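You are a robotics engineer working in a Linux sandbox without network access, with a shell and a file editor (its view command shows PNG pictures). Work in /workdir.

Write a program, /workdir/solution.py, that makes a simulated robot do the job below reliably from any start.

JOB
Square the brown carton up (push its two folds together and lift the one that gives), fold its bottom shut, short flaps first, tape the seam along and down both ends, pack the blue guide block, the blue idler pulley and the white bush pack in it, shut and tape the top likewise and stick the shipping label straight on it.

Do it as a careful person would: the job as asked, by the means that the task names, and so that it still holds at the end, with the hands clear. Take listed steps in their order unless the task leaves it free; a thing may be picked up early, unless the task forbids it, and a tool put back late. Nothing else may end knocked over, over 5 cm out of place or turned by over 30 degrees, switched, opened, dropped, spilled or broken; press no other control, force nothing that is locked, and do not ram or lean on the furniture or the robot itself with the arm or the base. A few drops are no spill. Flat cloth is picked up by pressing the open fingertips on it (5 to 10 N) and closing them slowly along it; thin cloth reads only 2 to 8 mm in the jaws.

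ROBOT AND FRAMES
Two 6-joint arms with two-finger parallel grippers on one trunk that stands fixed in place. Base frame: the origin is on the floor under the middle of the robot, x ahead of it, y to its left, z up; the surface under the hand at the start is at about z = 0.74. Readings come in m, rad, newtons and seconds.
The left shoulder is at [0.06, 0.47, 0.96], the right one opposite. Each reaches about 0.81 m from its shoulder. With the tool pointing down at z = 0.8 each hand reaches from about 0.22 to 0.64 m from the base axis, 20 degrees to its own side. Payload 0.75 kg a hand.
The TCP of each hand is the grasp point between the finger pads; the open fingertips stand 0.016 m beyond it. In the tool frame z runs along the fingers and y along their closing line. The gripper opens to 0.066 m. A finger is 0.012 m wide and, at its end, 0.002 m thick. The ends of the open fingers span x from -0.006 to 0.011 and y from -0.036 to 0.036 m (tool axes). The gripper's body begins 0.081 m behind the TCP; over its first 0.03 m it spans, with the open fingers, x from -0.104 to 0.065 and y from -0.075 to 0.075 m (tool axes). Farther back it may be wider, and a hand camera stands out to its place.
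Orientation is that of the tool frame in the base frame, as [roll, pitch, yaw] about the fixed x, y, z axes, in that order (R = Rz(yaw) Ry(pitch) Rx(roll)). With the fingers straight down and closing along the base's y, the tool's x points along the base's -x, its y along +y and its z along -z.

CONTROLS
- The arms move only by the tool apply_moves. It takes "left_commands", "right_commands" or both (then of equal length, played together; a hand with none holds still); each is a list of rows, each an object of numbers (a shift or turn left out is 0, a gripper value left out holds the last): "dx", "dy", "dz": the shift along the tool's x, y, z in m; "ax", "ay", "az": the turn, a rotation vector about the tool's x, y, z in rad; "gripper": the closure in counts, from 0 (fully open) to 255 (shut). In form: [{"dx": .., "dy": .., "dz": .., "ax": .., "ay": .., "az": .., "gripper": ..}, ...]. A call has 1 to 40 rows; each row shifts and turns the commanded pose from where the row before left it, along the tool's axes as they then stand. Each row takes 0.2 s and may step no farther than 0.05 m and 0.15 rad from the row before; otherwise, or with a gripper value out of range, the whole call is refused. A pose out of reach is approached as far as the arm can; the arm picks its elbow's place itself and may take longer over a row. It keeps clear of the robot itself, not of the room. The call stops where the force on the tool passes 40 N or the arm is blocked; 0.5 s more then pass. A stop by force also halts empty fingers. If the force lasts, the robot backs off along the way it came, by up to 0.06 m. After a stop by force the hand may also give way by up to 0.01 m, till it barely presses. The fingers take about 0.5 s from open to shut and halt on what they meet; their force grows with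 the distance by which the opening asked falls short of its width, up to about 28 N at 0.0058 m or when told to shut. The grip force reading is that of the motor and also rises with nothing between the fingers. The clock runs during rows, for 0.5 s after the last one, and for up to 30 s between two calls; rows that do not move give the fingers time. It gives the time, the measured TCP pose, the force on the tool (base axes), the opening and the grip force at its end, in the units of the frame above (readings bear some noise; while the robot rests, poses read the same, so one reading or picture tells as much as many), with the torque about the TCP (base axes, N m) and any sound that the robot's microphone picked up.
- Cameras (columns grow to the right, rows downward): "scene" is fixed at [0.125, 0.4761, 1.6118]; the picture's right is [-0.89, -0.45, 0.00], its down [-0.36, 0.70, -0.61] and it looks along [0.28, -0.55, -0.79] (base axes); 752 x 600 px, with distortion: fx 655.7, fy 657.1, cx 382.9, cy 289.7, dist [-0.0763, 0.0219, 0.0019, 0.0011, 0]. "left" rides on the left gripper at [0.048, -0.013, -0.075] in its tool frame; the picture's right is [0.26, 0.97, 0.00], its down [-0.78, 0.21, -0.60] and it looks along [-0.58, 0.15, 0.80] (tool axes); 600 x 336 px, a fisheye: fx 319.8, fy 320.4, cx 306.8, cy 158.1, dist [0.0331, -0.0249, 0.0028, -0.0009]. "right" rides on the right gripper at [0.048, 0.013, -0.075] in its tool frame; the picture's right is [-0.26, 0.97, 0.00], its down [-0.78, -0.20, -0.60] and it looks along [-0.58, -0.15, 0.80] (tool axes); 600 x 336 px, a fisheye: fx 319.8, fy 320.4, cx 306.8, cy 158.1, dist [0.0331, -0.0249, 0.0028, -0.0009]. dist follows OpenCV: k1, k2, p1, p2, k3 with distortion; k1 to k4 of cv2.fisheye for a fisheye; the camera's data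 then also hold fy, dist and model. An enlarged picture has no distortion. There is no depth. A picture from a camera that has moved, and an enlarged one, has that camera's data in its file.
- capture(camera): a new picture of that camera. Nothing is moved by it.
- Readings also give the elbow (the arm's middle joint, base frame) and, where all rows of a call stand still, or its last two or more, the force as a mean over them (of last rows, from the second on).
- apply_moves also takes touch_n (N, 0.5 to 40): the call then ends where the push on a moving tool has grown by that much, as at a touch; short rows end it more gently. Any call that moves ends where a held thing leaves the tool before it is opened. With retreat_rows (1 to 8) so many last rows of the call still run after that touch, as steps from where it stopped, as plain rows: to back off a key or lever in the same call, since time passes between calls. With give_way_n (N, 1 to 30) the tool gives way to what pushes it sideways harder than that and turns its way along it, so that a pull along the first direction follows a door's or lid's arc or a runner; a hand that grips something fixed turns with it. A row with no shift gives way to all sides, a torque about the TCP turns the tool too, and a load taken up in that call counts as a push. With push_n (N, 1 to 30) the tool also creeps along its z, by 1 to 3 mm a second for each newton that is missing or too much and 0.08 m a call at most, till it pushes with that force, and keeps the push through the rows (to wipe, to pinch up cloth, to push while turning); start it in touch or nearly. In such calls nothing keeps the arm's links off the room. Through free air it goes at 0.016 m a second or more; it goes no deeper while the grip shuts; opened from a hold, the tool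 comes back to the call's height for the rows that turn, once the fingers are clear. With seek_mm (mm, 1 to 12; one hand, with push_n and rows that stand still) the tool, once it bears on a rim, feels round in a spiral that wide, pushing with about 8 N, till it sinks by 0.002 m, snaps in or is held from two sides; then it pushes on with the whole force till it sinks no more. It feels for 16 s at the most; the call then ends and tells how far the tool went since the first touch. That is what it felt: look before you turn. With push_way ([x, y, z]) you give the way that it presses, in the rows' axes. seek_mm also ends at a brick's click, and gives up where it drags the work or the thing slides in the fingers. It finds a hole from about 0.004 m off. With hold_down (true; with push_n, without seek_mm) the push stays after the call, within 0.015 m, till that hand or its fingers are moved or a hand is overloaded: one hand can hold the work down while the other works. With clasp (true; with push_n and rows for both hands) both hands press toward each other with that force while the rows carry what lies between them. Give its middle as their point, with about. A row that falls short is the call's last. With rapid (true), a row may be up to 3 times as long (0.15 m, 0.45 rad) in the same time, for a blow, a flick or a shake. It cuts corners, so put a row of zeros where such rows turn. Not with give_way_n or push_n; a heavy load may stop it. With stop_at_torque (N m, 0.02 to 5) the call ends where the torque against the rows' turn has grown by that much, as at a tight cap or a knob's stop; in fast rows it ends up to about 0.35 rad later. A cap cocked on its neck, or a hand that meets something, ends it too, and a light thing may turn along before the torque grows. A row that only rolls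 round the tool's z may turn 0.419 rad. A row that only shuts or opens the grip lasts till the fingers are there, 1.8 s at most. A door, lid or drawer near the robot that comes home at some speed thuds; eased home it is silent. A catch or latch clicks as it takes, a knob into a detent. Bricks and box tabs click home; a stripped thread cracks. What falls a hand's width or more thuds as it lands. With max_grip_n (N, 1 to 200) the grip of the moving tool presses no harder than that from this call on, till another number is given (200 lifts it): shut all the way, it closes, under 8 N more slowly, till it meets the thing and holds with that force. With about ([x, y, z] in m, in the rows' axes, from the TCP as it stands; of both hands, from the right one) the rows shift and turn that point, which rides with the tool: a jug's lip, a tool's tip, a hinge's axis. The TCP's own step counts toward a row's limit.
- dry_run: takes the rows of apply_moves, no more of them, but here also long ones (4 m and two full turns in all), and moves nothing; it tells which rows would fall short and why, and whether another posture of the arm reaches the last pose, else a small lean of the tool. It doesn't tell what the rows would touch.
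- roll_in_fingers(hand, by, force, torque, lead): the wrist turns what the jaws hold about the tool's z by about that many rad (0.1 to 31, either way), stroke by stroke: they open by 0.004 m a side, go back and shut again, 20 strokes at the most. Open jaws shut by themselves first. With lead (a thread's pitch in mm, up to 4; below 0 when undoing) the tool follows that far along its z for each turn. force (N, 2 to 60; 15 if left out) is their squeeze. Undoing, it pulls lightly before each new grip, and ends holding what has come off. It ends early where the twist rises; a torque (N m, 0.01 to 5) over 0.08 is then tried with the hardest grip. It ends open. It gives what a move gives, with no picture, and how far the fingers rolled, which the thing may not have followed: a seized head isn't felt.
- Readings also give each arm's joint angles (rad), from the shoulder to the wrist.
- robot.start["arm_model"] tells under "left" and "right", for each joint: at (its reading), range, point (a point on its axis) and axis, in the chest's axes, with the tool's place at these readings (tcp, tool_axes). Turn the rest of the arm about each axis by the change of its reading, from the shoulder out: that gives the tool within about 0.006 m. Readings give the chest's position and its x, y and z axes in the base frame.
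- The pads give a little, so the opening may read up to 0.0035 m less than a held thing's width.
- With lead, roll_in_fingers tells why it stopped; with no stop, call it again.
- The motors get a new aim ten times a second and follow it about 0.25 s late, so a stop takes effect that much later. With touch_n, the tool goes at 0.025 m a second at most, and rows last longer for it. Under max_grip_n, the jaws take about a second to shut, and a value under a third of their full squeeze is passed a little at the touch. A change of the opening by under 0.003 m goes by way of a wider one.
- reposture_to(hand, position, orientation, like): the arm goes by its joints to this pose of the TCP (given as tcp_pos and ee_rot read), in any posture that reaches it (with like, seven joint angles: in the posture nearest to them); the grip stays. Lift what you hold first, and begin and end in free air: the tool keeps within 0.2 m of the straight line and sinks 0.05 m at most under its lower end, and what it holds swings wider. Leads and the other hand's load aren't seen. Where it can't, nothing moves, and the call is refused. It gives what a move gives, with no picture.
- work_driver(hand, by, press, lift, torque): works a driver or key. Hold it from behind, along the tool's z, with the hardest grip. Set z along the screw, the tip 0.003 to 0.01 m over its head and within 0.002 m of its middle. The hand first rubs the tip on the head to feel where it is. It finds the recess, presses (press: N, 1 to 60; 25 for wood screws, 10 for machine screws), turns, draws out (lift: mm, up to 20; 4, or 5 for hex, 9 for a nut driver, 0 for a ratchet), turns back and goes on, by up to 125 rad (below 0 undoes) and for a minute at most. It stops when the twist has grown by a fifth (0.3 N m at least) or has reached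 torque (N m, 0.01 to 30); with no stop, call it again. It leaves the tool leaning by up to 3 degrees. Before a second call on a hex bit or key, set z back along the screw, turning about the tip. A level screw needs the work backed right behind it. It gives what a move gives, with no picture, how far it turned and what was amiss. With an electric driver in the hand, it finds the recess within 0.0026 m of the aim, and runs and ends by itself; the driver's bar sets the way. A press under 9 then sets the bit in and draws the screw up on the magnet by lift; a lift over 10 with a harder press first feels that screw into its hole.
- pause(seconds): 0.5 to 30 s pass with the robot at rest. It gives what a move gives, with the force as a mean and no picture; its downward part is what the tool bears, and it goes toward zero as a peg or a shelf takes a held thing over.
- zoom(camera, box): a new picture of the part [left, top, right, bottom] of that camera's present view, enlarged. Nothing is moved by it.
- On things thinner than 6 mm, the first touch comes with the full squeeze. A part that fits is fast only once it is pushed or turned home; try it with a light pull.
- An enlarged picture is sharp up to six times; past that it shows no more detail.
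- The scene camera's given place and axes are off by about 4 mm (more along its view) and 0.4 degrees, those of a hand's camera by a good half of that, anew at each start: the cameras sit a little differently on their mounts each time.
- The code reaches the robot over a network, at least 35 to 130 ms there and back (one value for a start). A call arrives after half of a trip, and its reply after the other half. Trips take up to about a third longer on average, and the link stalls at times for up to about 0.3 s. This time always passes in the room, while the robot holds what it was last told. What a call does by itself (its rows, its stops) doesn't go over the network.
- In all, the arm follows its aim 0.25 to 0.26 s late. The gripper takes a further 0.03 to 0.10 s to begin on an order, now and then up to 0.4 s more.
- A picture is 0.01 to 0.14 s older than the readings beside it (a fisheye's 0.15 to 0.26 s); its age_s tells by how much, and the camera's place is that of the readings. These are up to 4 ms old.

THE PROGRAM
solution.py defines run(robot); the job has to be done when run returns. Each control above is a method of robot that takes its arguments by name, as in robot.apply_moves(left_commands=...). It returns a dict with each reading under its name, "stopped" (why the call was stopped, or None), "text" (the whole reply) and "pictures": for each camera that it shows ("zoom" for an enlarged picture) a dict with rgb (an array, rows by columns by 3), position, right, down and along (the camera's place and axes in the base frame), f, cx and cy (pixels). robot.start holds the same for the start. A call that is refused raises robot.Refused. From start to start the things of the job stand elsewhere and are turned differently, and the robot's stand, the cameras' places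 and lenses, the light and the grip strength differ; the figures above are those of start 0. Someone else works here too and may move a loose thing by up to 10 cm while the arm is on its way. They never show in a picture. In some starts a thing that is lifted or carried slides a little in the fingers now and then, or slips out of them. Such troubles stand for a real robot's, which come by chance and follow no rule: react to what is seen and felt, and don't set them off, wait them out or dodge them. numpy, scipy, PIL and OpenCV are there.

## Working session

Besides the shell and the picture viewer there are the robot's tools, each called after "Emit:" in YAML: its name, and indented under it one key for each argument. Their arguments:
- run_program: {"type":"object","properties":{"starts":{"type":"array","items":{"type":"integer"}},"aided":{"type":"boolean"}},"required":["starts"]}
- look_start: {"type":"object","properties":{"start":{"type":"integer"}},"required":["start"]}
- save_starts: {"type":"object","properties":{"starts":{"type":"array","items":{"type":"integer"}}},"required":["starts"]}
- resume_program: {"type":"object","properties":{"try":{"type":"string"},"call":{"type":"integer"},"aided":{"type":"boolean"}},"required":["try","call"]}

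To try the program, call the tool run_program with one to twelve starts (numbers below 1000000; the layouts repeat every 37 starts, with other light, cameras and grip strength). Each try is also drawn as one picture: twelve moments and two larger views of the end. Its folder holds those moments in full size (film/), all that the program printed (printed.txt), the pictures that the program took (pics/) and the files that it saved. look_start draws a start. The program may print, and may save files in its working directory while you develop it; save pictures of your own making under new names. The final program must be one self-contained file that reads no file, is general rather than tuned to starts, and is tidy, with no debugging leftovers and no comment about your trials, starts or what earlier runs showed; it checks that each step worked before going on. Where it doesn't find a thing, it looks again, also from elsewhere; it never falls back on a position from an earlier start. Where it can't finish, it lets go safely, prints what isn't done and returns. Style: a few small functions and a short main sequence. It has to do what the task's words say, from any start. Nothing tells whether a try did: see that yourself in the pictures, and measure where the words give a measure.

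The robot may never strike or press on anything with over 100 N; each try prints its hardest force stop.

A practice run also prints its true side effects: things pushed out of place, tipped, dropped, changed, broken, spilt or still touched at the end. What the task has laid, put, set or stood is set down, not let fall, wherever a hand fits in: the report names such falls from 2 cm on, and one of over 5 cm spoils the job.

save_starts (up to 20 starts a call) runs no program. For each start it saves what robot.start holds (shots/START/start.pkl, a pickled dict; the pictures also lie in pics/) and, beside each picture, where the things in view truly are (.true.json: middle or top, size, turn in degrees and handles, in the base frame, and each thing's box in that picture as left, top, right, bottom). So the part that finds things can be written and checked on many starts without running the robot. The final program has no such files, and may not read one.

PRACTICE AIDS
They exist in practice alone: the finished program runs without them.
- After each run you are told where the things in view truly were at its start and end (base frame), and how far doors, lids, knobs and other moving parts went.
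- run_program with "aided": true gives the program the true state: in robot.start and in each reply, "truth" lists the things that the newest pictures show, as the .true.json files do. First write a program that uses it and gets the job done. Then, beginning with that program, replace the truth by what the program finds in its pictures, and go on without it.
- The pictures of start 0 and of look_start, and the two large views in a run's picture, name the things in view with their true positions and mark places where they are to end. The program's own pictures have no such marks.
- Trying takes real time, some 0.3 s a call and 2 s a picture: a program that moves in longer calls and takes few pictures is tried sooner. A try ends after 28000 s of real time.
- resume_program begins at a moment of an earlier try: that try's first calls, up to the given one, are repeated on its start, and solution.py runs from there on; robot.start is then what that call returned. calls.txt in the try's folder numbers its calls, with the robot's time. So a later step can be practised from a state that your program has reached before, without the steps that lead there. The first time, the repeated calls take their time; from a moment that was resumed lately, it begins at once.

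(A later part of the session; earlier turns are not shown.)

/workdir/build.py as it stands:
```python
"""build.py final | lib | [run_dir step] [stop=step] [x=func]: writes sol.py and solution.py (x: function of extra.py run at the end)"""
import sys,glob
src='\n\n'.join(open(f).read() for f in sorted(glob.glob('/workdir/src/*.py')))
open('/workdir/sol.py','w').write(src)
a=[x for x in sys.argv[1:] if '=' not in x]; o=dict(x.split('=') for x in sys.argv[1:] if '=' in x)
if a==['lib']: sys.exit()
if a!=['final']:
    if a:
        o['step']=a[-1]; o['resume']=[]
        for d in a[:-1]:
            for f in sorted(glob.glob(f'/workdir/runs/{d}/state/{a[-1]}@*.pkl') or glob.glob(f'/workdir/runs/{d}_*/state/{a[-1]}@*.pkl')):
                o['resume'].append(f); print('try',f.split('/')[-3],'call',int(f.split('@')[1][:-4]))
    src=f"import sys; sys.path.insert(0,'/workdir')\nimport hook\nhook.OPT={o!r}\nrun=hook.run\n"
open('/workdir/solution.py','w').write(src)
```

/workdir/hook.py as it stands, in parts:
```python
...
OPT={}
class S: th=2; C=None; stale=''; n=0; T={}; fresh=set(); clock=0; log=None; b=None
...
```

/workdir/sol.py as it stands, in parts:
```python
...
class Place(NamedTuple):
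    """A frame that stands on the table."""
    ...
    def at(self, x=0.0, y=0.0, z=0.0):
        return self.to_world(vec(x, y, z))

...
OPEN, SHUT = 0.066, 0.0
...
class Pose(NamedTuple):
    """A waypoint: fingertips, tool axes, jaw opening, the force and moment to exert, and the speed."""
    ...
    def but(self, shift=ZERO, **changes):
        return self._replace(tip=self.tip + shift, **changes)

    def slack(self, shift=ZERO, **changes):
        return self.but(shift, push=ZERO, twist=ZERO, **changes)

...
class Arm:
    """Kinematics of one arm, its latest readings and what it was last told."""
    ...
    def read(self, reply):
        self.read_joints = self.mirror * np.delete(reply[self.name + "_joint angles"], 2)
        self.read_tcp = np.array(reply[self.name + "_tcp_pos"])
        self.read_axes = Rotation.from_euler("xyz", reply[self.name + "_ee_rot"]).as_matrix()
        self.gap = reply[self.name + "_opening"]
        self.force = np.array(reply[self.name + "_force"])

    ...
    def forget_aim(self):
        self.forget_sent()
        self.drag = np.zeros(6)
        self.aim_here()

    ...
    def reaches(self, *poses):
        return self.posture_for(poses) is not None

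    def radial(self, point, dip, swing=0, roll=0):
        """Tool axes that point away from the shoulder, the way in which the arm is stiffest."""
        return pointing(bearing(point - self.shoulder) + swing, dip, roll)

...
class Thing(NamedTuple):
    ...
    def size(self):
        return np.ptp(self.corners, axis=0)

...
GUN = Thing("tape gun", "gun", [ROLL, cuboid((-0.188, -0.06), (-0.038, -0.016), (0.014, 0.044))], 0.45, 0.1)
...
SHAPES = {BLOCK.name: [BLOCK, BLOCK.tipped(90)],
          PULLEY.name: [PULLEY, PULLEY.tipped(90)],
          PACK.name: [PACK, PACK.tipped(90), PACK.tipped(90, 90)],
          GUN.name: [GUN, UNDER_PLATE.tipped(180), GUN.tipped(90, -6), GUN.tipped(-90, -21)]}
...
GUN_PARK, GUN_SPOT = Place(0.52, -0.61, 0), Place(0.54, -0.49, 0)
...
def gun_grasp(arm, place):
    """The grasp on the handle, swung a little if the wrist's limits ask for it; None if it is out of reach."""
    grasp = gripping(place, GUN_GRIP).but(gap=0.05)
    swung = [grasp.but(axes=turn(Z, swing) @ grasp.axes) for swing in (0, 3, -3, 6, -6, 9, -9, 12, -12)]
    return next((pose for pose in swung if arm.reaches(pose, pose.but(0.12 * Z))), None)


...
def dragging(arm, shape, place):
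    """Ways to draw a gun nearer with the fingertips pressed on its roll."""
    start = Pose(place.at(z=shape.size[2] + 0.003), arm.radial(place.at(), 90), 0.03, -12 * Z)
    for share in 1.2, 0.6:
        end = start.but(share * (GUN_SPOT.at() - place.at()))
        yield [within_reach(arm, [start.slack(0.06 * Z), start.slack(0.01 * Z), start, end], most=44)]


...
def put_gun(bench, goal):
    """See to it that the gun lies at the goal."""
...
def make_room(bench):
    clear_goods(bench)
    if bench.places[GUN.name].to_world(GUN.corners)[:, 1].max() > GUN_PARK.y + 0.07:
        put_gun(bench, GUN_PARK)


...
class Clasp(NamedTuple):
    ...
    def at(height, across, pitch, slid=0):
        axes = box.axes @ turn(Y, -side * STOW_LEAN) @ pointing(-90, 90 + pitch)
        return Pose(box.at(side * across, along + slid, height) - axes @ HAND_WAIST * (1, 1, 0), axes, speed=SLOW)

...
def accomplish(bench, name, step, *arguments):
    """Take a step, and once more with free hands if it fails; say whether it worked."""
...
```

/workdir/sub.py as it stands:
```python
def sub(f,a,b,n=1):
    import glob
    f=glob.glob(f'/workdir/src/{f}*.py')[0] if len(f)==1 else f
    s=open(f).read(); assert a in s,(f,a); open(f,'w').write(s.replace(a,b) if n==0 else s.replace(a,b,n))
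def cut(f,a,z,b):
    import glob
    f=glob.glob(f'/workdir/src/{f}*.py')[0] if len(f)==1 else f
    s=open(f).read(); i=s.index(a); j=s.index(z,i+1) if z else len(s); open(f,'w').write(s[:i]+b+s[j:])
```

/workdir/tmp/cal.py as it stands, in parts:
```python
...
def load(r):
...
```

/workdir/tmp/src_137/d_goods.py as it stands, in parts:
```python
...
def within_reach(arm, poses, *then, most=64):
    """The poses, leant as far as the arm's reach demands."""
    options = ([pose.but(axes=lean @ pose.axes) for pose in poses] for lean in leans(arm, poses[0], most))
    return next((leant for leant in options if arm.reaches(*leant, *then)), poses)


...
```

```bash
cd /workdir && cat src/c_bench.py; cat hook.py
```

```text
# ------------------------------------------------------------------ the bench

HIGH, PARKED = 1.0, 1.05
MIDDLE = Place(0.45, -0.15, 0)
WHOLE_TABLE = cuboid((0.32, 0.6), (-0.55, -0.33, -0.1, 0.1, 0.3), [TABLE])


def folded(arm, waist):
    return Pose(vec(*arm.shoulder[:2], PARKED) + 0.27 * turn(Z, waist) @ X, pointing(waist, 90), OPEN)


def is_folded(arm, waist):
    return norm(folded(arm, waist).tip - arm.aim.tip) < 0.015


def sight_clearance(arm, joints, eye, points):
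    """How far the arm stays from the lines of sight to the points."""
    bones = arm.skeleton(joints)[0]
    body = np.linspace(bones[:-1], bones[1:], 6).reshape(-1, 1, 3)
    return norm(body - np.linspace(eye, points, 30).reshape(-1, 3)).min()


def eye_pose(arm, eye, target, roll):
    """The pose in which the hand's camera is at the eye and sees the target between the open fingers."""
    sight = unit(target - eye)
    axes = turn(sight, roll) @ frame(sight, target - arm.shoulder + Z) @ frame(vec(-0.72, 0.19 * arm.side, 0.66), -X).T
    return Pose(eye - axes @ (0.048, -0.013 * arm.side, -0.091), axes, OPEN)


class Bench(Rig):
    """The robot with its cameras, and where things were last seen."""

    def __init__(self, robot):
        super().__init__(robot)
        scene = robot.start["pictures"]["scene"]
        self.tints = {camera: table_tint(scene) for camera in ("scene", "left", "right")}
        self.scene_eye, self.scene_error = np.array(scene["position"]), np.zeros(6)
        self.places, self.carton = {}, FLAT
        self.table_front, self.table_left = -np.inf, np.inf
        self.gun_home = self.load = None

    @property
    def headroom(self):
        """The height at which the fingertips pass over everything on the table."""
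        return TABLE + max(0.14, self.carton.size[2] + 0.045)

    def look(self, arm=None):
        """A view from the arm's camera, or else from the scene camera."""
        name = arm.name if arm else "scene"
        self.wait(0.6)
        picture = self.call("capture", camera=name)["pictures"][name]
        return View(picture, self.tints[name], self.table_left, arm).correct(self.scene_error)

    def fold_up(self, *arms):
        """Take the arms up and out of each other's way."""
        self.travel({arm: [folded(arm, 0)] for arm in arms if not is_folded(arm, np.degrees(arm.joints[0]))}, PARKED)

    def stand_clear(self, points):
        """Fold both arms up where they hide none of the points from the scene camera."""
        def merit(arm, waist):
            joints = arm.posture_for([folded(arm, waist)])
            room = sight_clearance(arm, joints, self.scene_eye, points)
            return min(room, 0.09) - 0.003 * abs(joints[0] - arm.joints[0])

        waists = {arm: max(arm.side * vec(-105, -20, 0, 10, 40), key=lambda waist: merit(arm, waist)) for arm in self.arms}
        self.travel({arm: [folded(arm, waist)] for arm, waist in waists.items() if not is_folded(arm, waist)}, PARKED)

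    def look_closely(self, arm, target, height, rolls=(0, 40, -40, 90, -90), aside=0, back=0.05):
        """A view of the target from the arm's camera, or None where the arm cannot bring it there."""
        home = turn(Z, bearing(arm.shoulder - target)) @ X
        for nearer, roll in itertools.product(np.arange(0, 0.5, 0.04), rolls):
            pose = eye_pose(arm, target + back * turn(Z, aside) @ home + nearer * home + height * Z, target, roll)
            joints = arm.posture_for([pose])
            if joints is not None and 0.25 < abs(joints[4]) < 1.9 and pose.tip[0] < 0.58 and pose.tip[1] > -0.62:
                self.travel({arm: [pose]}, HIGH)
                return self.look(arm)
        return None

    def glance(self, arm, target, height):
        """A close look after which the arm is out of the way again."""
        view = self.look_closely(arm, target, height)
        self.fold_up(arm)
        return view

    def views_of(self, points):
        """The scene with the arms out of it, then the table spot by spot from their cameras."""
        self.stand_clear(points)
        yield self.look()
        middle = points.mean(axis=0)
        for target in middle, *sorted(WHOLE_TABLE, key=lambda spot: norm(spot - middle)):
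            yield self.glance(min(self.arms, key=lambda arm: norm(arm.shoulder - target)), target, 0.38)

    def find(self, shapes, reach, swing):
        """Which of its shapes a thing has now and where it is, sought around where it was."""
        name, place = shapes[0].name, self.places[shapes[0].name]
        for view in self.views_of(place.to_world(shapes[0].corners)):
            if view and name != FLAT.name:
                view.blank(shapes[0].colour, self.places[FLAT.name].to_world(self.carton.corners))
            sighting = identify(view, shapes, (place, reach, swing), (place, reach / 5, swing / 5))
            if sighting:
                self.places[name] = sighting[1]
                return sighting
        raise Failed(f"the {name} is not to be seen")


# ------------------------------------------------------------------ calibration

def flat_outline():
    """Points on the edges of the flat carton's upper layer, and the outward normals there."""
    short, long, crease = FLAT_SIDE - CARD, FLAT_SIDE, WALL / 2
    end, near, far = FOLD - CARD, SLOT + 0.0045, SLOT - 0.0045
    edges = [((0, FOLD), (crease, FOLD), Y), ((crease, end), (short, end), Y), ((short, end), (short, near), X),
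             ((short, near), (crease, near), -Y), ((crease, far), (long, far), Y), ((long, far), (long, -end), X),
             ((long, -end), (crease, -end), -Y), ((crease, -FOLD), (0, -FOLD), -Y)]
    half = np.array([((x, y, np.interp(y, (SLOT, FOLD), (0.013, 0.0075))) + 0.0012 * normal, normal)
                     for a, b, normal in edges for x, y in np.linspace(a, b, int(norm(vec(*a) - b) / 0.008))[1:-1]])
    return np.concatenate([half, half * (-1, 1, 1)]).swapaxes(0, 1)


OUTLINE, OUTWARD = flat_outline()
VIEWPOINTS = [(0.34, -130, 0, 0), (0.29, -75, -40, 0.2), (0.4, -25, 40, 0),
              (0.29, 25, 0, 0.3), (0.38, 75, 40, 0.2), (0.31, 130, -20, 0)]
JOINT_SPREAD = vec(0.02, 0.017, 0.016, 0.055, 0.017, 0.03)
CAMERA_SPREAD = vec(0.004, 0.004, 0.007, 0.007, 0.007, 0.007)
ERROR_SPREAD = np.r_[np.tile(np.r_[JOINT_SPREAD, 0.55 * CAMERA_SPREAD], 2), CAMERA_SPREAD, 0.1, 0.1, 20]


def edge_rays(view, place, reach):
    """Which outline points show as edges near where the place puts them, and the camera's rays to them."""
    points, normals = place.to_world(OUTLINE), OUTWARD @ place.axes.T
    probes = points + np.linspace(-reach, reach, 60)[:, None, None] * normals

    def beyond(colour, distance):
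        return view.sample(colour, probes + distance * normals)

    if reach > 0.015:
        drop = sum(beyond("card", -distance) - beyond("card", distance) for distance in (0.002, 0.005, 0.008)) - 4
    else:
        drop = np.exp(beyond("light", -0.002)) - np.exp(beyond("light", 0.002)) - 0.15
        drop *= (beyond("card", -0.005) > -0.3) & (np.sum(unit(view.position - points) * normals, axis=1) < 0.35)
    edges = probes[drop.argmax(axis=0), np.arange(len(points))]
    good = (drop.max(axis=0) > 0) & (view.sample("shown", edges + 0.006 * normals) > 0.9)
    return good, (edges[good] - view.position) @ view.axes


def fit_errors(bench, views, place):
    """Find the joint and camera errors that make all views agree on the flat carton; say whether they do."""
    def adopt(scaled):
        errors = scaled * ERROR_SPREAD
        for arm, own in zip(bench.arms, errors[:24].reshape(2, 12)):
            arm.joint_error, arm.camera_error = own[:6], own[6:]
        bench.scene_error = errors[24:30]
        for view in views:
            view.correct(bench.scene_error)
        return Place(*(errors[30:] + place))

    def misses(scaled):
        now, lengths = adopt(scaled), []
        for view, (good, rays) in zip(views, sightings):
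            hits = now.to_local(view.along_rays(view.position + rays @ view.axes.T, TABLE + OUTLINE[good, 2]))
            lengths.append(np.sum((hits - OUTLINE[good]) * OUTWARD[good], axis=1))
        return np.concatenate(lengths)

    def cost(scaled):
        miss = misses(scaled)
        return np.r_[miss / np.sqrt(1 + np.abs(miss) / (0.2 * reach)) / 0.002, scaled]

    scaled = np.zeros(len(ERROR_SPREAD))
    for reach in 0.03, 0.02, 0.01, 0.005:
        seen = adopt(scaled)
        sightings = [edge_rays(view, locate(view, FLAT, seen, 0.09, 12)[0] if reach > 0.025 else seen, reach) for view in views]
        scaled = least_squares(cost, scaled, ftol=1e-4).x
    bench.places[FLAT.name] = adopt(scaled)
    return np.percentile(np.abs(misses(scaled)), 75) < 0.0016 and np.percentile([good.mean() for good, _ in sightings], 25) > 0.25


def find_flat(bench, reach):
    """The flat carton, with its y towards the fold that is nearer to the slots in its upper side."""
    (_, place), view = bench.find([FLAT], reach, 90), bench.look()
    slots = vec(*(cuboid((-0.12, -0.1, -0.08, 0.08, 0.1, 0.12), [y], [0.012]) for y in np.arange(0.02, 0.05, 0.001)))
    bench.places[FLAT.name] = min(place, place._replace(yaw=wrap(place.yaw + 180)),
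                                  key=lambda turned: view.sample("light", turned.to_world(slots)).mean(axis=1).min())
    return bench.places[FLAT.name]


def match_tints(bench, arm, views, scene):
    """Take the table's tint in a hand's camera from the spots where the scene camera sees it bare."""
    grid = level_grid(MIDDLE.at(), 50, 0.01)
    bare = grid[cv2.blur(scene.sample("table", grid), (7, 7)) > 0.7]
    warm, yellow = (np.concatenate([view.sample(tone, bare) for view in views]) for tone in ("warm", "yellow"))
    in_view = warm != 0
    plain = in_view & (np.abs(warm - np.percentile(warm[in_view], 80)) < 0.25)
    bench.tints[arm.name] += vec(np.median(warm[plain]), np.median(yellow[plain]))
    for view in views:
        view.maps = colour_maps(view.picture, bench.tints[arm.name])


def calibrate(bench):
    """Learn where the hands and cameras truly are by looking at the flat carton from many sides."""
    bench.places[FLAT.name] = MIDDLE
    for twist in 0, 25, -25:
        place, views = find_flat(bench, 0.4), [bench.look()]
        for arm in bench.arms:
            own = list(filter(None, [bench.look_closely(arm, place.at(), height, roll + twist + vec(0, 20, -20), aside, back)
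                                     for height, roll, aside, back in VIEWPOINTS]))
            match_tints(bench, arm, own, views[0])
            views += own
            bench.fold_up(arm)
        if find_flat(bench, 0.2).is_near(place, 0.005, 2) and fit_errors(bench, views, place):
            for arm in bench.arms:
                arm.aim_here()
            return
    raise Failed("the cameras do not agree on the flat carton")
import sys,os,pickle,time,traceback,shutil
import sol
from sol import *
np.set_printoptions(precision=3,suppress=True,linewidth=220)
OPT={}
class S: th=2; C=None; stale=''; n=0; T={}; fresh=set(); clock=0; log=None; b=None
def log(*a): print(*a,file=S.log,flush=True)
def say(*a): print(*a); log(*a)
def mm(v): return ','.join('%.0f'%(1000*x) for x in v)
def who():
    f=sys._getframe(2); o=[]
    while f and len(o)<2:
        if f.f_code.co_name not in ('call','mv','send','play','move','travel','perform','look','run','<lambda>','call_','play_','move_','<module>','_run_code','_run_module_as_main','_run_module_code','run_path'): o.append(f.f_code.co_name)
        f=f.f_back
    return '<'.join(o)
def tplaces(T):
    o={}
    for th,k,dy,off in ((BLOCK,'blue guide block',90,0),(PULLEY,'blue idler pulley',0,0),(PACK,'white bush pack',0,0),(LABEL,'shipping label',90,0),(FLAT,'brown carton',90,(0,-.085)),(GUN,'red tape gun',0,0)):
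        if k not in T: continue
        t=T[k]; p=Place(*t['centre'][:2],t['yaw']+dy)
        if off: p=Place(*p.at(*off)[:2],p.yaw)
        if th is GUN: p=Place(*Place(*t['handles'][0][:2],p.yaw).at(.124,.027)[:2],p.yaw)
        o[th.name]=p
    return o
def cpose(T,fresh=None):
    """true middle of the walls, axes (bottom->top, toward left wall, front->back) and wall angle"""
    fresh=fresh or S.fresh or set(T); th=S.th
    for n,f in (('left wall',0),('right wall',0),('back wall',180)):
        if n in fresh: th=S.th=abs(f-T[n]['now'])
    u=vec(0,-cos(th),sin(th)); n=vec(0,sin(th),cos(th))*.00175; A=[];B=[]
    for w,c,h in (('front',-.085*u-.00175*Z,.0505),('back',.085*u+.00175*Z,.0505),('left',.12*Y+n,.047),('right',-.12*Y-n,.047)):
        for k,key,p in (('brown carton' if w=='front' else w+' wall','centre',c),(w+' top flap','pivot',c+h*X),(w+' bottom flap','pivot',c-h*X)):
            if k in fresh: A.append(p); B.append(T[k][key])
    A=np.array(A);B=np.array(B)
    if len(A)>2 and np.linalg.svd(A-A.mean(0))[1][1]>.01:
        R=Rotation.align_vectors(B-B.mean(0),A-A.mean(0))[0].as_matrix(); S.C=(B.mean(0)-R@A.mean(0),R); S.stale=''
    else: S.stale='?'
    return S.C
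def truth():
    T=S.T; o=''
    if T and cpose(T):
        c,R=S.C; o+=f"C{S.stale} {mm(c)} y{wrap(bearing(R[:,1])-90):.0f} up{np.degrees(np.arctan2(R[2,0],R[2,2])):.0f} p{np.degrees(np.arcsin(R[2,1])):.0f} w{S.th:.0f}"
    for n in sorted(S.fresh):
        if abs(T[n].get('now',0))>=1 and 'wall' not in n: o+=' %s%d'%(''.join(w[0] for w in n.split()[:2]),T[n]['now'])
    return o
_call,_play,_locate=Rig.call,Rig.play,sol.locate
def call_(s,control,**k):
    if control=='reposture_to': log('    FLIP',k['hand'],who())
    r=_call(s,control,**k); S.n+=1; S.clock=r.get('clock',S.clock)
    if 'truth' in r:
        S.fresh={t['name'].replace('brown carton ','') for t in r['truth']}
        for t in r['truth']: S.T[t['name'].replace('brown carton ','')]=t
    known=('left_','right_','chest','clock','truth','pictures','text','stopped','left joints allow','right joints allow','taken','stops so')
    ex={a:b for a,b in r.items() if not a.startswith(known) and 'times;' not in a}
    if ex or r['stopped']: (log if list(ex)==['heard'] and not r['stopped'] else say)('  ! call',S.n,who(),(r['stopped'] or '').split('; the')[0].replace(' (the readings are from after the stop)',''),ex)
    if control=='apply_moves' and 'scene' in r.get('pictures',{}): cv2.imwrite(f'my/m{S.n:03d}.jpg',r['pictures']['scene']['rgb'][:,:,::-1])
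    if control=='capture':
        c=k['camera']; p=r['pictures'][c]; cv2.imwrite(f'my/{S.n:03d}_{c}.png',p['rgb'][:,:,::-1])
        pickle.dump({'cam':{k:v for k,v in p.items() if k!='rgb'},'T':S.T,'fresh':S.fresh,'b':s,'who':who()},open(f'my/{S.n:03d}_{c}.pkl','wb')); log(f'[{S.n}] pic {c}',who())
    return r
def play_(s,orders):
    ok=_play(s,orders); o=f'[{S.n}] {S.clock:.0f}s {who()}'
    for a in s.arms:
        if a in orders or a.aim.push.any(): o+=f' | {a.name[0]} {mm(a.pose.tip)} e {mm(a.pose.tip-a.aim.tip)} f {mm(a.force/1000)} o{a.gap*1000:.0f}'
    g=S.T.get('red tape gun')
    if 'red tape gun' in S.fresh and 60<g['tilt']<120 and cpose(S.T):
        c,R=S.C; P=Place(c[0],c[1],wrap(bearing(R[:,1])-90,180)); h=P.to_local(vec(*g['handles'][0])); d=P.to_local(vec(*g['centre']))-h
        sl=np.degrees(np.arctan2(-d[2],-d[1]))+10.2; r=h+turn(X,sl)@vec(0,-.234,-.034); r[0]=h[0]+2.4*d[0]
        n=P.axes.T@s.right.pose.axes@GUN_GRIP.axes.T@X
        o+=f" ROLLER {mm(r-Z*(c[2]-TABLE+.0525))} sl{sl:.0f} hand{np.degrees(np.arctan2(-n[2],-n[1])):.0f} F {mm(P.axes.T@s.right.force/1000)} t{g['tilt']}"
    else:
      for a in s.arms:
        for k in ('red tape gun','blue guide block','blue idler pulley','white bush pack','shipping label'):
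            if k in S.fresh and a.gap<.06 and norm(a.pose.tip-S.T[k]['centre'])<.1: o+=f" <{k.split()[-1]} "+' '.join(mm((x-a.pose.tip)@a.pose.axes) for x in [S.T[k]['centre']]+S.T[k].get('handles',[]))+f" t{S.T[k]['tilt']}>"
    log(o,'||',truth()); return ok
def locate_(view,thing,place,reach,swing):
    p,m=_locate(view,thing,place,reach,swing); t=tplaces(S.T).get(thing.name)
    if 'carton' in thing.name and S.T and cpose(S.T):
        c,R=S.C; t=Place(c[0],c[1],bearing(R[:,1])-90)
        if thing.corners[:,0].max()>.13: t=Place(*t.at(0,-.085*(1-cos(S.th)))[:2],t.yaw)
    if 'fit_errors' not in who(): m>.28 and log(f'    see {thing.name}{thing.corners[:,2].max()*1000:.0f}/{thing.roll} {mm(p[:2])} y{p.yaw:.1f} m{m:.2f}',f'ERR {mm(vec(*p[:2])-t[:2])} y{wrap(p.yaw-t.yaw,180):.1f}' if t else '')
    return p,m
_fit=sol.fit_errors
def fit_(b,views,place):
    r=_fit(b,views,place); p=b.places['carton']; S.fit=' '.join(str(int(100*edge_rays(v,p,.005)[0].mean())) for v in views); log('    FIT',len(views),r,S.fit,[mm(a.joint_error) for a in b.arms],[mm(a.camera_error) for a in b.arms],mm(b.scene_error)); return r
sol.fit_errors=fit_
Rig.__getstate__=lambda s:{k:v for k,v in s.__dict__.items() if k!='robot'}
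_move=Rig.move
def move_(s,plan):
    if not any(w in who() for w in OPT.get('fine','-').split(',')): return _move(s,plan)
    for i in range(max(map(len,plan.values()))):
        ok=_move(s,{a:[p[min(i,len(p)-1)]] for a,p in plan.items()})
        if 'snap' in OPT:
            for c in OPT['snap'].split(','): peek(s,s.places['carton'].at(.03,.02,.11) if c=='zbox' else getattr(s,c[1:]).pose.to_world(.03*Z)) if c[0]=='z' else s.call('capture',camera=c)
        if not ok: break
    return ok
def peek(b,point,half=70):
    if not hasattr(S,'v'): S.v=b.look()
    r,c=S.v.project(point); r,c=int(np.clip(r,half,599-half)),int(np.clip(c,half,751-half))
    p=b.call('zoom',camera='scene',box=[c-half,r-half,c+half,r+half])['pictures']['zoom']
    cv2.imwrite(f'my/{S.n:03d}_zoom.png',cv2.resize(p['rgb'][:,:,::-1],(400,400),interpolation=cv2.INTER_AREA))
def run(robot):
    Rig.move=move_
    Rig.call,Rig.play,sol.locate=call_,play_,locate_
    os.makedirs('my',exist_ok=True); os.makedirs('state',exist_ok=True); S.log=open('log.txt','w'); shutil.copy('/workdir/sol.py','sol.txt')
    steps=getattr(sol,'STEPS',[]); first=0
    if 'resume' in OPT:
        c=[pickle.load(open(f,'rb')) for f in OPT['resume']]
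        b,S.n,S.T=min(c,key=lambda x:sum(norm(a.read_tcp-robot.start[a.name+'_tcp_pos']) for a in x[0].arms)); b.robot=robot; first=int(OPT.get('as',OPT['step'])); b.__dict__.setdefault('load',None); b.__dict__.setdefault('carton',standing_box(BOTTOM_UP,*LONG_IN) if first>4 else FLAT); upgrade(b)
    else:
        b=Bench(robot)
        for t in robot.start.get('truth',[]): S.T[t['name'].replace('brown carton ','')]=t
    S.b=b
    def keep(i):
        if i!=first: b.wait(.5)
        pickle.dump((b,S.n,S.T),open(f'state/{i}@{S.n}.pkl','wb'))
    try:
        for i in range(first,int(OPT.get('stop',len(steps)))+1):
            keep(i)
            if i==int(OPT.get('stop',len(steps))): break
            log('=====',i,steps[i][0])
            try: steps[i][1](b,*steps[i][2:])
            except Failed as e:
                say(f'RETRY step {i} call {S.n}:',e); log('   ','<'.join(f'{f.name}:{f.lineno}' for f in traceback.extract_tb(e.__traceback__)[1:])); let_go(b); steps[i][1](b,*steps[i][2:])
        if 'x' in OPT:
            import extra; getattr(extra,OPT['x'])(b)
        say(f'DONE {S.clock:.0f}s call {S.n}',truth())
    except Failed as e: say(f'FAILED step {i} call {S.n} {S.clock:.0f}s:',e,truth()); log(traceback.format_exc())
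    except Exception: say(traceback.format_exc()[-900:])
def upgrade(b):
    for a in b.arms:
        if not hasattr(a,'sent'): a.sent=Pose(a.sent_tcp,a.sent_axes); a.arrivals=0
        if len(a.camera_error)==3: a.camera_error=np.r_[a.camera_error@np.array([[.26*a.side,.97,0],[-.78,.21*a.side,-.6],[-.58,.15*a.side,.8]]).T,0,0,0]
    return b
def view(f):
    d=pickle.load(open(f[:-3]+'pkl','rb')); b=upgrade(d['b']); n=f.split('_')[-1][:-4]
    v=View(dict(d['cam'],rgb=cv2.imread(f[:-3]+'png')[:,:,::-1]),b.tints[n],b.table_left or 9,getattr(b,n,None)).correct(b.scene_error); v.d=d; return v
_ot=Arm.legs_to
def ot_(a,poses,over):
    try: return _ot(a,poses,over)
    except Failed:
        for p in poses: log('   ',mm(p.tip),'STAND' if p.meets_stand() else '',*['%.2f %s'%(a.margin(q),q.round(1)) for q in a.postures(p)])
        raise
Arm.legs_to=ot_
```

```bash
cd /workdir && grep -n "def within_reach" -A22 src/*.py | cut -d- -f3- ; grep -n "def overhead" -A10 src/*.py | cut -d- -f3-; grep -n "def obstacles" -A10 src/*.py | cut -d- -f3-; grep -n "GUN\b\|GUN_\|ROLLER =" src/b_vision.py; grep -n "def stick_label" -B60 -A25 src/j_label.py | cut -d- -f2-
```

```text
src/d_goods.py:102:def within_reach(arm, poses, *then, most=64):
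    """The poses, leant as far as the arm's reach demands."""
    options = ([pose.but(axes=lean @ pose.axes) for pose in poses] for lean in leans(arm, poses[0], most))
    return next((leant for leant in options if arm.reaches(*leant, *then)), poses)


def overhead(arm, pose, height):
    return within_reach(arm, [pose.slack(height * Z, speed=FAST)], pose)[0]


def hovering(arm, grasp, height):
    """A pose much like the grasp, but higher, in which the hand's camera sees the spot of the grasp."""
    options = (Pose(grasp.tip + 0.05 * axes[:, 0], axes, OPEN).backed(-height / axes[2, 2])
               for axes in leans(arm, grasp, 40) @ grasp.axes)
    return next((pose for pose in options if arm.reaches(pose, grasp)), overhead(arm, grasp, height))


def find_good(bench, thing):
    return bench.find(SHAPES[thing.name], 0.4, 90)


def hover_and_look(bench, thing):
    """Find the thing and look at it once more from above; give its shape and place."""
src/d_goods.py:108:def overhead(arm, pose, height):
    return within_reach(arm, [pose.slack(height * Z, speed=FAST)], pose)[0]


def hovering(arm, grasp, height):
    """A pose much like the grasp, but higher, in which the hand's camera sees the spot of the grasp."""
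    options = (Pose(grasp.tip + 0.05 * axes[:, 0], axes, OPEN).backed(-height / axes[2, 2])
               for axes in leans(arm, grasp, 40) @ grasp.axes)
    return next((pose for pose in options if arm.reaches(pose, grasp)), overhead(arm, grasp, height))


src/d_goods.py:41:def obstacles(bench, thing):
    """The solids that the hand has to keep off when it handles this thing."""
    others = [LABEL._replace(solids=[FEEDER]), bench.carton, *GOODS]
    return [bench.places[other.name].to_world(other.corners) for other in others if other.name != thing.name]


def grips(thing):
    """Ways to hold the thing across its width, in its own frame, each with how far it is from plain and central."""
    length, width, _ = thing.size
    play = 0.6 * (length - width)
    for yaw, offset, lean in itertools.product(range(0, 360, 180 if play > 0.005 else 20), {0, play, -play}, (0, 25, -25)):
6:ROLLER = vec(0.11, -0.061, 0.029)
40:GUN = Thing("tape gun", "gun", [ROLL, cuboid((-0.188, -0.06), (-0.038, -0.016), (0.014, 0.044))], 0.45, 0.1)
41:UNDER_PLATE = GUN._replace(solids=[ROLL[ROLL[:, 1] > 0.01], np.minimum(GUN.solids[1], (-0.083, 1, 1))])
45:          GUN.name: [GUN, UNDER_PLATE.tipped(180), GUN.tipped(90, -6), GUN.tipped(-90, -21)]}
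LABEL_PINCH, LABEL_OFFSET = -0.047, 0.04
STUCK_LABEL = LABEL._replace(solids=[LABEL.corners + (UPRIGHT - LABEL_HEIGHT) * Z])
PEELING = ((0.1, 0.05, 20, 0.03), (0.015, 0.035, 20, 0.03), (0.003, 0, 20, 0.03), *[(0.003, 0, 20, SHUT)] * 3,
           (0.023, 0.005, 20, SHUT), (0.063, 0.01, 20, SHUT), (0.11, 0.01, 20, SHUT))
LAYING = ((0.13, -0.012, 20, SHUT), (0.08, -0.012, 20, SHUT), (0.05, -0.012, 20, SHUT), (0.03, -0.005, 22, SHUT),
          (0.009, 0, 27, SHUT), (0.013, 0, 27, 0.012), (0.013, 0.04, 27, 0.012), (0.12, 0.06, 27, 0.012))


def pinching(place, level, stages, swing, roll):
    """A hand with one finger over and one under the near end of a label that lies at the place and level."""
    return [Pose(place.at(LABEL_PINCH - back, -swing / 2200, level + up),
                 place.axes @ turn(Y, dip + swing ** 2 / 200) @ pointing(swing, 0, roll),
                 gap, speed=CREEP if up < 0.07 else SLOW) for up, back, dip, gap in stages]


def label_target(arm, box):
    return box.shifted(LABEL_OFFSET, 0)._replace(yaw=box.yaw - 90 * arm.side)


def label_ways(bench, feeder):
    """The carton's place, an arm, and its ways that peel the label off and lay it on in one and the same grip."""
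    for goal in STATION, STATION.shifted(-0.04, 0):
        box = placed(bench, goal, UPRIGHT, FLAPS_DOWN)
        for arm, swing, roll in itertools.product(bench.arms, (0, -10, 10, -20, 20, -30, 30), (90, -90)):
            peeling = pinching(feeder, LABEL_HEIGHT, PEELING, swing, roll)
            laying = pinching(label_target(arm, box), UPRIGHT, LAYING, swing, roll)
            room = clearance(peeling[1].to_world(HAND_BODY), [box.to_world(bench.carton.corners)])
            if room > 0.012 and arm.reaches(*peeling) and arm.reaches(*laying):
                return box, arm, peeling, laying
    raise Failed("the label is out of reach")


def dabbing(arm, box, stops):
    ways = [pressing_top(arm, box, UPRIGHT, LABEL_OFFSET, arm.side * along, 0, SHUT, 10) for along in stops]
    dabs = [pose for *_, down in ways for pose in (down.slack(0.02 * Z), down, down, down, down.slack(0.02 * Z))]
    return [ways[0][0], *dabs, ways[-1][0]]


def find_label(bench):
    _, place = bench.find([LABEL], 0.25, 60)
    closer = identify(bench.look_closely(bench.left, place.at(z=LABEL_HEIGHT), 0.22), [LABEL], (place, 0.12, 30))
    return closer[1] if closer else place


def follow_closely(bench, arm, way, steps):
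    bench.travel({arm: way}, TABLE + 0.23)
    bench.move({arm: way[:2]})
    bench.settle(arm, X + Y + Z)
    bench.move({arm: way[2:steps]})


def press_label(bench, box, arm, leaving):
    """The other hand presses the free end down and holds it while the arm slides out; then it presses the rest."""
    other = bench.other(arm)
    first = dabbing(other, box, (0.044, 0.022, 0.003))
    bench.perform({other: first[:-2]}, HIGH)
    bench.move({arm: leaving})
    bench.move({other: first[-2:] + dabbing(other, box, (-0.012, -0.028, -0.046))})


63:def stick_label(bench):
    for _ in range(4):
        box, arm, peeling, laying = label_ways(bench, find_label(bench))
        bench.fold_up(bench.other(arm))
        follow_closely(bench, arm, peeling, len(peeling))
        follow_closely(bench, arm, laying, 5)
        press_label(bench, box, arm, laying[5:])
        bench.fold_up(*bench.arms)
        view, target = bench.look_closely(bench.right, box.at(z=UPRIGHT), 0.25), label_target(arm, box)
        sighting = identify(view, [STUCK_LABEL], (target, 0.08, 30))
        if sighting:
            if not sighting[1].is_near(target, 0.03, 8):
                raise Failed("the label is not straight")
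            return
    raise Failed("the label does not come off its feeder")
```

```bash
cd /workdir && python3 build.py lib && cat > tmp/cover.py <<'E'
import sys,pickle; sys.path.insert(0,'/workdir')
from sol import *
from multiprocessing import Pool
st=pickle.load(open('/workdir/shots/1000/start.pkl','rb'))
arm=Arm('right',-1,st)
def cell(a):
    shape,x,y=a; o=[]
    for yaw in range(-180,180,45):
        p=Place(x,y,yaw); m={0:swinging,90:laying_over,180:hanging}[abs(shape.roll)]
        if not shape.roll and abs(yaw)<=50 and gun_grasp(arm,p): o.append('G')
        elif any(all(arm.reaches(*w) for w in ws) for ws in m(arm,shape,p)): o.append('m')
        elif any(all(arm.reaches(*w) for w in ws) for ws in dragging(arm,shape,p)): o.append('d')
        else: o.append('.')
    return ''.join(o)
xs=(.3,.4,.5,.6,.66,.7,.74,.78); ys=(-.75,-.65,-.55,-.45,-.35,-.25)
with Pool(8) as P:
  for shape in SHAPES[GUN.name]:
    if shape.roll==-90: continue
    print(shape.roll,shape.size, xs)
    r=P.map(cell,[(shape,x,y) for y in ys for x in xs])
    for i,y in enumerate(ys): print(y,*r[i*len(xs):(i+1)*len(xs)])
E
time python3 tmp/cover.py; nproc
```

```text
0 [0.242 0.108 0.048] (0.3, 0.4, 0.5, 0.6, 0.66, 0.7, 0.74, 0.78)
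-0.75 mmmdmdmm mmmGmGmm mmmGGGmd ddmGGGdd ddmGGddd dddGGddd ...GG... ...GG...
-0.65 mmmdmdmm mmmGmGmm mmmGGGmm dmmGGGdd ddmGGGdd dddGGddd dddGGddd ...GG...
-0.55 mmmdmdmm mmmGmGmm mmmGGGmm dmmGGGmd ddmGGGdd dddGGGdd dddGGGdd ...GG...
-0.45 mmmdddmm mmmGmGmm mmmGGGmm dmmGGGmd ddmGGGdd dddGGGdd dddGGGdd dddGGddd
-0.35 mmmdddmm mmmGmGmm mmmGGGmm ddmGGGmd dddGGGdd dddGGGdd dddGGGdd ...GGG..
-0.25 mmmdmdmm mmmGmGmm mmmGGGmm dddGGGmd dddGGGdd dddGGGdd ddddGGdd ....GG..
180 [0.23935705 0.092      0.048     ] (0.3, 0.4, 0.5, 0.6, 0.66, 0.7, 0.74, 0.78)
-0.75 mmmdddmm mmmmmmmm mmmmmmmm ddmmmmdd dddmmddd dddmmddd ...mm... ...mm...
-0.65 mmmdddmm mmmmmmmm mmmmmmmm ddmmmmmm dddmmmdd dddmmmdd dddmmmdd ...mm...
-0.55 mmmdddmm mmmmmmmm mmmmmmmm mmmmmmmm dddmmmmd dddmmmdd dddmmmdd ...mmm..
-0.45 mmmdddmm mmmmmmmm mmmmmmmm mmmmmmmm dddmmmmd dddmmmdd dddmmmdd dddmmmdd
-0.35 mmmdddmm mmmmmmmm mmmmmmmm mddmmmmm dddmmmmd dddmmmdd ddddmmdd ....mm..
-0.25 mmmdddmm mmmmmmmm mmmmmmmm dddmmmmm ddddmmmd ddddmmdd ddddmmdd ....mm..
90 [0.23900184 0.048      0.11114737] (0.3, 0.4, 0.5, 0.6, 0.66, 0.7, 0.74, 0.78)
-0.75 mmmmmmmm mmmmmmmm mmmmmmmm mmmmmmmm mmmmmmmm mmmmmmmm mddmmddm ...mm...
-0.65 mmmmmmmm mmmmmmmm mmmmmmmm mmmmmmmm mmmmmmmm mmmmmmmm mmmmmmdm m..mm..m
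-0.55 mmmmmmmm mmmmmmmm mmmmmmmm mmmmmmmm mmmmmmmm mmmmmmmm mmmmmmmm mmdmmmdm
-0.45 mmmmmmmm mmmmmmmm mmmmmmmm mmmmmmmm mmmmmmmm mmmmmmmm mmmmmmmm mmdmmmdm
-0.35 mmmmmmmm mmmmmmmm mmmmmmmm mmmmmmmm mmmmmmmm mmmmmmmm mmmmmmmm mm.mmm..
-0.25 mmmmmmmm mmmmmmmm mmmmmmmm mmmmmmmm mmmmmmmm mmmmmmmm mmdmmmdm mm..mm..
2
real	0m27.504s
user	0m51.950s
sys	0m0.152s
```

```bash
cd /workdir && grep -n "def leans" -A6 src/d_goods.py && python3 - <<'E'
from sub import *
sub('e','''    start = Pose(place.at(z=shape.size[2] + 0.003), arm.radial(place.at(), 90), 0.03, -12 * Z)
    for share in 1.2, 0.6:
        end = start.but(share * (GUN_SPOT.at() - place.at()))
        yield [within_reach(arm, [start.slack(0.06 * Z), start.slack(0.01 * Z), start, end], most=44)]''','''    start = Pose(place.at(z=shape.size[2] + 0.003), arm.radial(place.at(), 90), 0.03, -12 * Z)
    for most, share in itertools.product((44, 60), (1.2, 0.6, 0.3)):
        end = start.but(share * (GUN_SPOT.at() - place.at()))
        yield [within_reach(arm, [start.slack(0.06 * Z), start.slack(0.01 * Z), start, end], most=most)]''')
sub('h','''        put_gun(bench, GUN_PARK)
''','''        accomplish(bench, "park the tape gun", put_gun, GUN_PARK)
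''')
E
python3 build.py lib; sed -i 's/xs=(.3,.4,.5,.6,.66,.7,.74,.78)/xs=(.7,.74,.76,.78,.8,.82)/' tmp/cover.py; python3 tmp/cover.py; python3 build.py
```

```text
96:def leans(arm, pose, most):
97-    """Turns that lean the tool farther and farther away from the shoulder."""
98-    across = turn(Z, bearing(pose.tip - arm.shoulder)) @ Y
99-    return [turn(across, -lean) for lean in range(0, most + 1, 4)]
100-
101-
102-def within_reach(arm, poses, *then, most=64):
0 [0.242 0.108 0.048] (0.7, 0.74, 0.76, 0.78, 0.8, 0.82)
-0.75 dddGGddd dddGGddd ...GG... ...GG... ...G.... ........
-0.65 dddGGddd dddGGddd dddGGddd dddGGddd ...GG... ...GG...
-0.55 dddGGGdd dddGGGdd dddGGddd dddGGddd ...GG... ...GG...
-0.45 dddGGGdd dddGGGdd dddGGGdd dddGGddd dddGGddd ....G...
-0.35 dddGGGdd dddGGGdd dddGGGdd dddGGGdd ....G... ....G...
-0.25 dddGGGdd ddddGGdd ddddGGdd ....GG.. ....G... ....G...
180 [0.23935705 0.092      0.048     ] (0.7, 0.74, 0.76, 0.78, 0.8, 0.82)
-0.75 dddmmddd dddmmddd ...mm... ...mm... ...mm... ...mm...
-0.65 dddmmmdd dddmmmdd dddmmddd dddmmddd ...mm... ...mm...
-0.55 dddmmmdd dddmmmdd dddmmmdd dddmmmdd ...mmm.. ....m...
-0.45 dddmmmdd dddmmmdd dddmmmdd dddmmmdd ddddmmdd ....mm..
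-0.35 dddmmmdd ddddmmdd ddddmmdd ddddmmdd ....mm.. ....mm..
-0.25 ddddmmdd ddddmmdd ddddmmdd ....mm.. ....mm.. ....mm..
90 [0.23900184 0.048      0.11114737] (0.7, 0.74, 0.76, 0.78, 0.8, 0.82)
-0.75 mmmmmmmm mddmmddm m..mm..m ...mm... ........ ........
-0.65 mmmmmmmm mmmmmmdm mmdmmddm mddmmddm m..mm... ....m...
-0.55 mmmmmmmm mmmmmmmm mmdmmmdm mmdmmmdm mddmmddd m...m...
-0.45 mmmmmmmm mmmmmmmm mmdmmmdm mmdmmmdm mmdmmmdd m...m...
-0.35 mmmmmmmm mmmmmmmm mmdmmmdm mmdmmmdd mmddmmdd ....m...
-0.25 mmmmmmmm mmdmmmdm mmddmmdd mm..mm.. ....m... ........
```

Emit:
run_program:
  starts: [181]
  aided: true

```text
start 181: the program ran to its end; ended at 1318 s after 563 calls; force stops 0; side effects: none; picture: runs/139_start181/film.png
truly, at the start (base frame, m): brown carton middle [0.496, -0.207, 0.742], turned -66.0 degrees; blue guide block middle [0.444, 0.055, 0.754], turned -121.0 degrees; brown carton inside top [0.456, -0.225, 0.828], turned -66.0 degrees; blue idler pulley middle [0.322, 0.146, 0.753], turned 158.0 degrees; white bush pack middle [0.461, 0.2, 0.755], turned 119.0 degrees; shipping label middle [0.591, 0.133, 0.815], turned -130.0 degrees; brown carton left bottom flap middle [0.4, -0.212, 0.749], turned to 0.0 degrees (shut 90.0, open 0.0); brown carton front bottom flap middle [0.411, -0.246, 0.742], turned to 0.0 degrees (shut 90.0, open 0.0); brown carton left wall middle [0.482, -0.175, 0.749], turned to 2.0 degrees (shut 90.0, open 0.0); brown carton left top flap middle [0.564, -0.138, 0.749], turned to 0.0 degrees (shut 90.0, open 0.0); brown carton back bottom flap middle [0.48, -0.401, 0.752], turned to 0.0 degrees (shut 90.0, open 0.0); brown carton front top flap middle [0.582, -0.169, 0.742], turned to 0.0 degrees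 (shut 90.0, open 0.0); label feeder middle [0.611, 0.117, 0.777], turned -130.0 degrees; brown carton back wall middle [0.566, -0.362, 0.752], turned to 178.0 degrees (shut 90.0, open 0.0); brown carton back top flap middle [0.652, -0.324, 0.752], turned to 0.0 degrees (shut 90.0, open 0.0)
truly, at the end (base frame, m): brown carton middle [0.444, -0.108, 0.792], turned -53.0 degrees; shipping label middle [0.408, -0.14, 0.845], turned -142.0 degrees; red tape gun middle [0.502, -0.587, 0.769], turned 18.0 degrees; brown carton right wall middle [0.449, -0.26, 0.792], turned to 87.8 degrees (shut 90.0, open 0.0); brown carton right top flap middle [0.422, -0.226, 0.836], turned to 94.4 degrees (shut 90.0, open 0.0); brown carton back top flap middle [0.343, -0.191, 0.843], turned to 90.1 degrees (shut 90.0, open 0.0); brown carton back wall middle [0.309, -0.217, 0.792], turned to 92.2 degrees (shut 90.0, open 0.0); brown carton front top flap middle [0.409, -0.134, 0.843], turned to 90.3 degrees (shut 90.0, open 0.0)
truly, parts that move: brown carton left bottom flap turns from 90 (shut) to 0 (open) degrees: 0 at the start, 0 to 150.8 on the way, 89.8 at the end; brown carton front bottom flap turns from 90 (shut) to 0 (open) degrees: 0 at the start, 0 to 90.3 on the way, 90 at the end; brown carton left wall turns from 90 (shut) to 0 (open) degrees: 2 at the start, 2 to 135 on the way, 87.8 at the end; brown carton left top flap turns from 90 (shut) to 0 (open) degrees: 0 at the start, 0 to 150.4 on the way, 91.7 at the end; brown carton back bottom flap turns from 90 (shut) to 0 (open) degrees: 0 at the start, 0 to 90.4 on the way, 90 at the end; brown carton front top flap turns from 90 (shut) to 0 (open) degrees: 0 at the start, -0.4 to 90.4 on the way, 90.3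 at the end; brown carton back wall turns from 90 (shut) to 0 (open) degrees: 178 at the start, 45 to 178 on the way, 92.2 at the end; brown carton back top flap turns from 90 (shut) to 0 (open) degrees: 0 at the start, -1 to 90.4 on the way, 90.1 at the end
  ! call 385 pick<fetch stopped in row 3 (left hand): the held thing left the tool {}
DONE 1318s call 563 C 376,-162,792 y37 up90 p0 w88 bt90 ft90 rt94
```

```bash
cd /workdir && python3 - <<'E'
s=open('hook.py').read()
s=s.replace("    S.b=b\n","    S.b=b\n    if 'reread' in OPT:\n        for a in b.arms: a.read(robot.start); a.sent_gap=OPEN; a.forget_aim()\n")
open('hook.py','w').write(s)
E
python3 build.py 139_start181 15 reread=1
```

```text
try 139_start181 call 516
```

Emit:
resume_program:
  try: "138_start181"
  call: 555
  aided: true

```text
start 181: the program ran to its end; ended at 1545 s after 101 calls; force stops 0; side effects: none; picture: runs/140_start181/film.png
truly, at the start (base frame, m): brown carton middle [0.496, -0.207, 0.742], turned -66.0 degrees; blue guide block middle [0.444, 0.055, 0.754], turned -121.0 degrees; brown carton inside top [0.456, -0.225, 0.828], turned -66.0 degrees; blue idler pulley middle [0.322, 0.146, 0.753], turned 158.0 degrees; white bush pack middle [0.461, 0.2, 0.755], turned 119.0 degrees; shipping label middle [0.591, 0.133, 0.815], turned -130.0 degrees; brown carton left bottom flap middle [0.4, -0.212, 0.749], turned to 0.0 degrees (shut 90.0, open 0.0); brown carton front bottom flap middle [0.411, -0.246, 0.742], turned to 0.0 degrees (shut 90.0, open 0.0); brown carton left wall middle [0.482, -0.175, 0.749], turned to 2.0 degrees (shut 90.0, open 0.0); brown carton left top flap middle [0.564, -0.138, 0.749], turned to 0.0 degrees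 (shut 90.0, open 0.0); brown carton back bottom flap middle [0.48, -0.401, 0.752], turned to 0.0 degrees (shut 90.0, open 0.0); brown carton front top flap middle [0.582, -0.169, 0.742], turned to 0.0 degrees (shut 90.0, open 0.0); label feeder middle [0.611, 0.117, 0.777], turned -130.0 degrees; brown carton back wall middle [0.566, -0.362, 0.752], turned to 178.0 degrees (shut 90.0, open 0.0); brown carton back top flap middle [0.652, -0.324, 0.752], turned to 0.0 degrees (shut 90.0, open 0.0)
truly, at the end (base frame, m): brown carton middle [0.449, -0.109, 0.792], turned -54.0 degrees; shipping label middle [0.414, -0.136, 0.845], turned -145.0 degrees; red tape gun middle [0.501, -0.592, 0.769], turned 20.0 degrees; brown carton right wall middle [0.451, -0.26, 0.792], turned to 88.8 degrees (shut 90.0, open 0.0); brown carton right top flap middle [0.425, -0.225, 0.839], turned to 90.1 degrees (shut 90.0, open 0.0); brown carton back top flap middle [0.345, -0.188, 0.843], turned to 90.0 degrees (shut 90.0, open 0.0); brown carton back wall middle [0.31, -0.213, 0.792], turned to 91.2 degrees (shut 90.0, open 0.0); brown carton front top flap middle [0.414, -0.134, 0.843], turned to 90.3 degrees (shut 90.0, open 0.0)
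truly, parts that move: brown carton left bottom flap turns from 90 (shut) to 0 (open) degrees: 0 at the start, 0 to 151.4 on the way, 89.7 at the end; brown carton front bottom flap turns from 90 (shut) to 0 (open) degrees: 0 at the start, 0 to 90.4 on the way, 90 at the end; brown carton left wall turns from 90 (shut) to 0 (open) degrees: 2 at the start, 2 to 135 on the way, 88.8 at the end; brown carton left top flap turns from 90 (shut) to 0 (open) degrees: 0 at the start, 0 to 150.8 on the way, 92 at the end; brown carton back bottom flap turns from 90 (shut) to 0 (open) degrees: 0 at the start, 0 to 90.5 on the way, 90 at the end; brown carton front top flap turns from 90 (shut) to 0 (open) degrees: 0 at the start, -0.4 to 90.4 on the way, 90.3 at the end; brown carton back wall turns from 90 (shut) to 0 (open) degrees: 178 at the start, 45 to 178 on the way, 91.2 at the end; brown carton back top flap turns from 90 (shut) to 0 (open) degrees: 0 at the start, -1.7 to 90.3 on the way, 90 at the end
DONE 1545s call 617 C 380,-161,792 y36 up90 p0 w89 bt90 ft90 rt90
```

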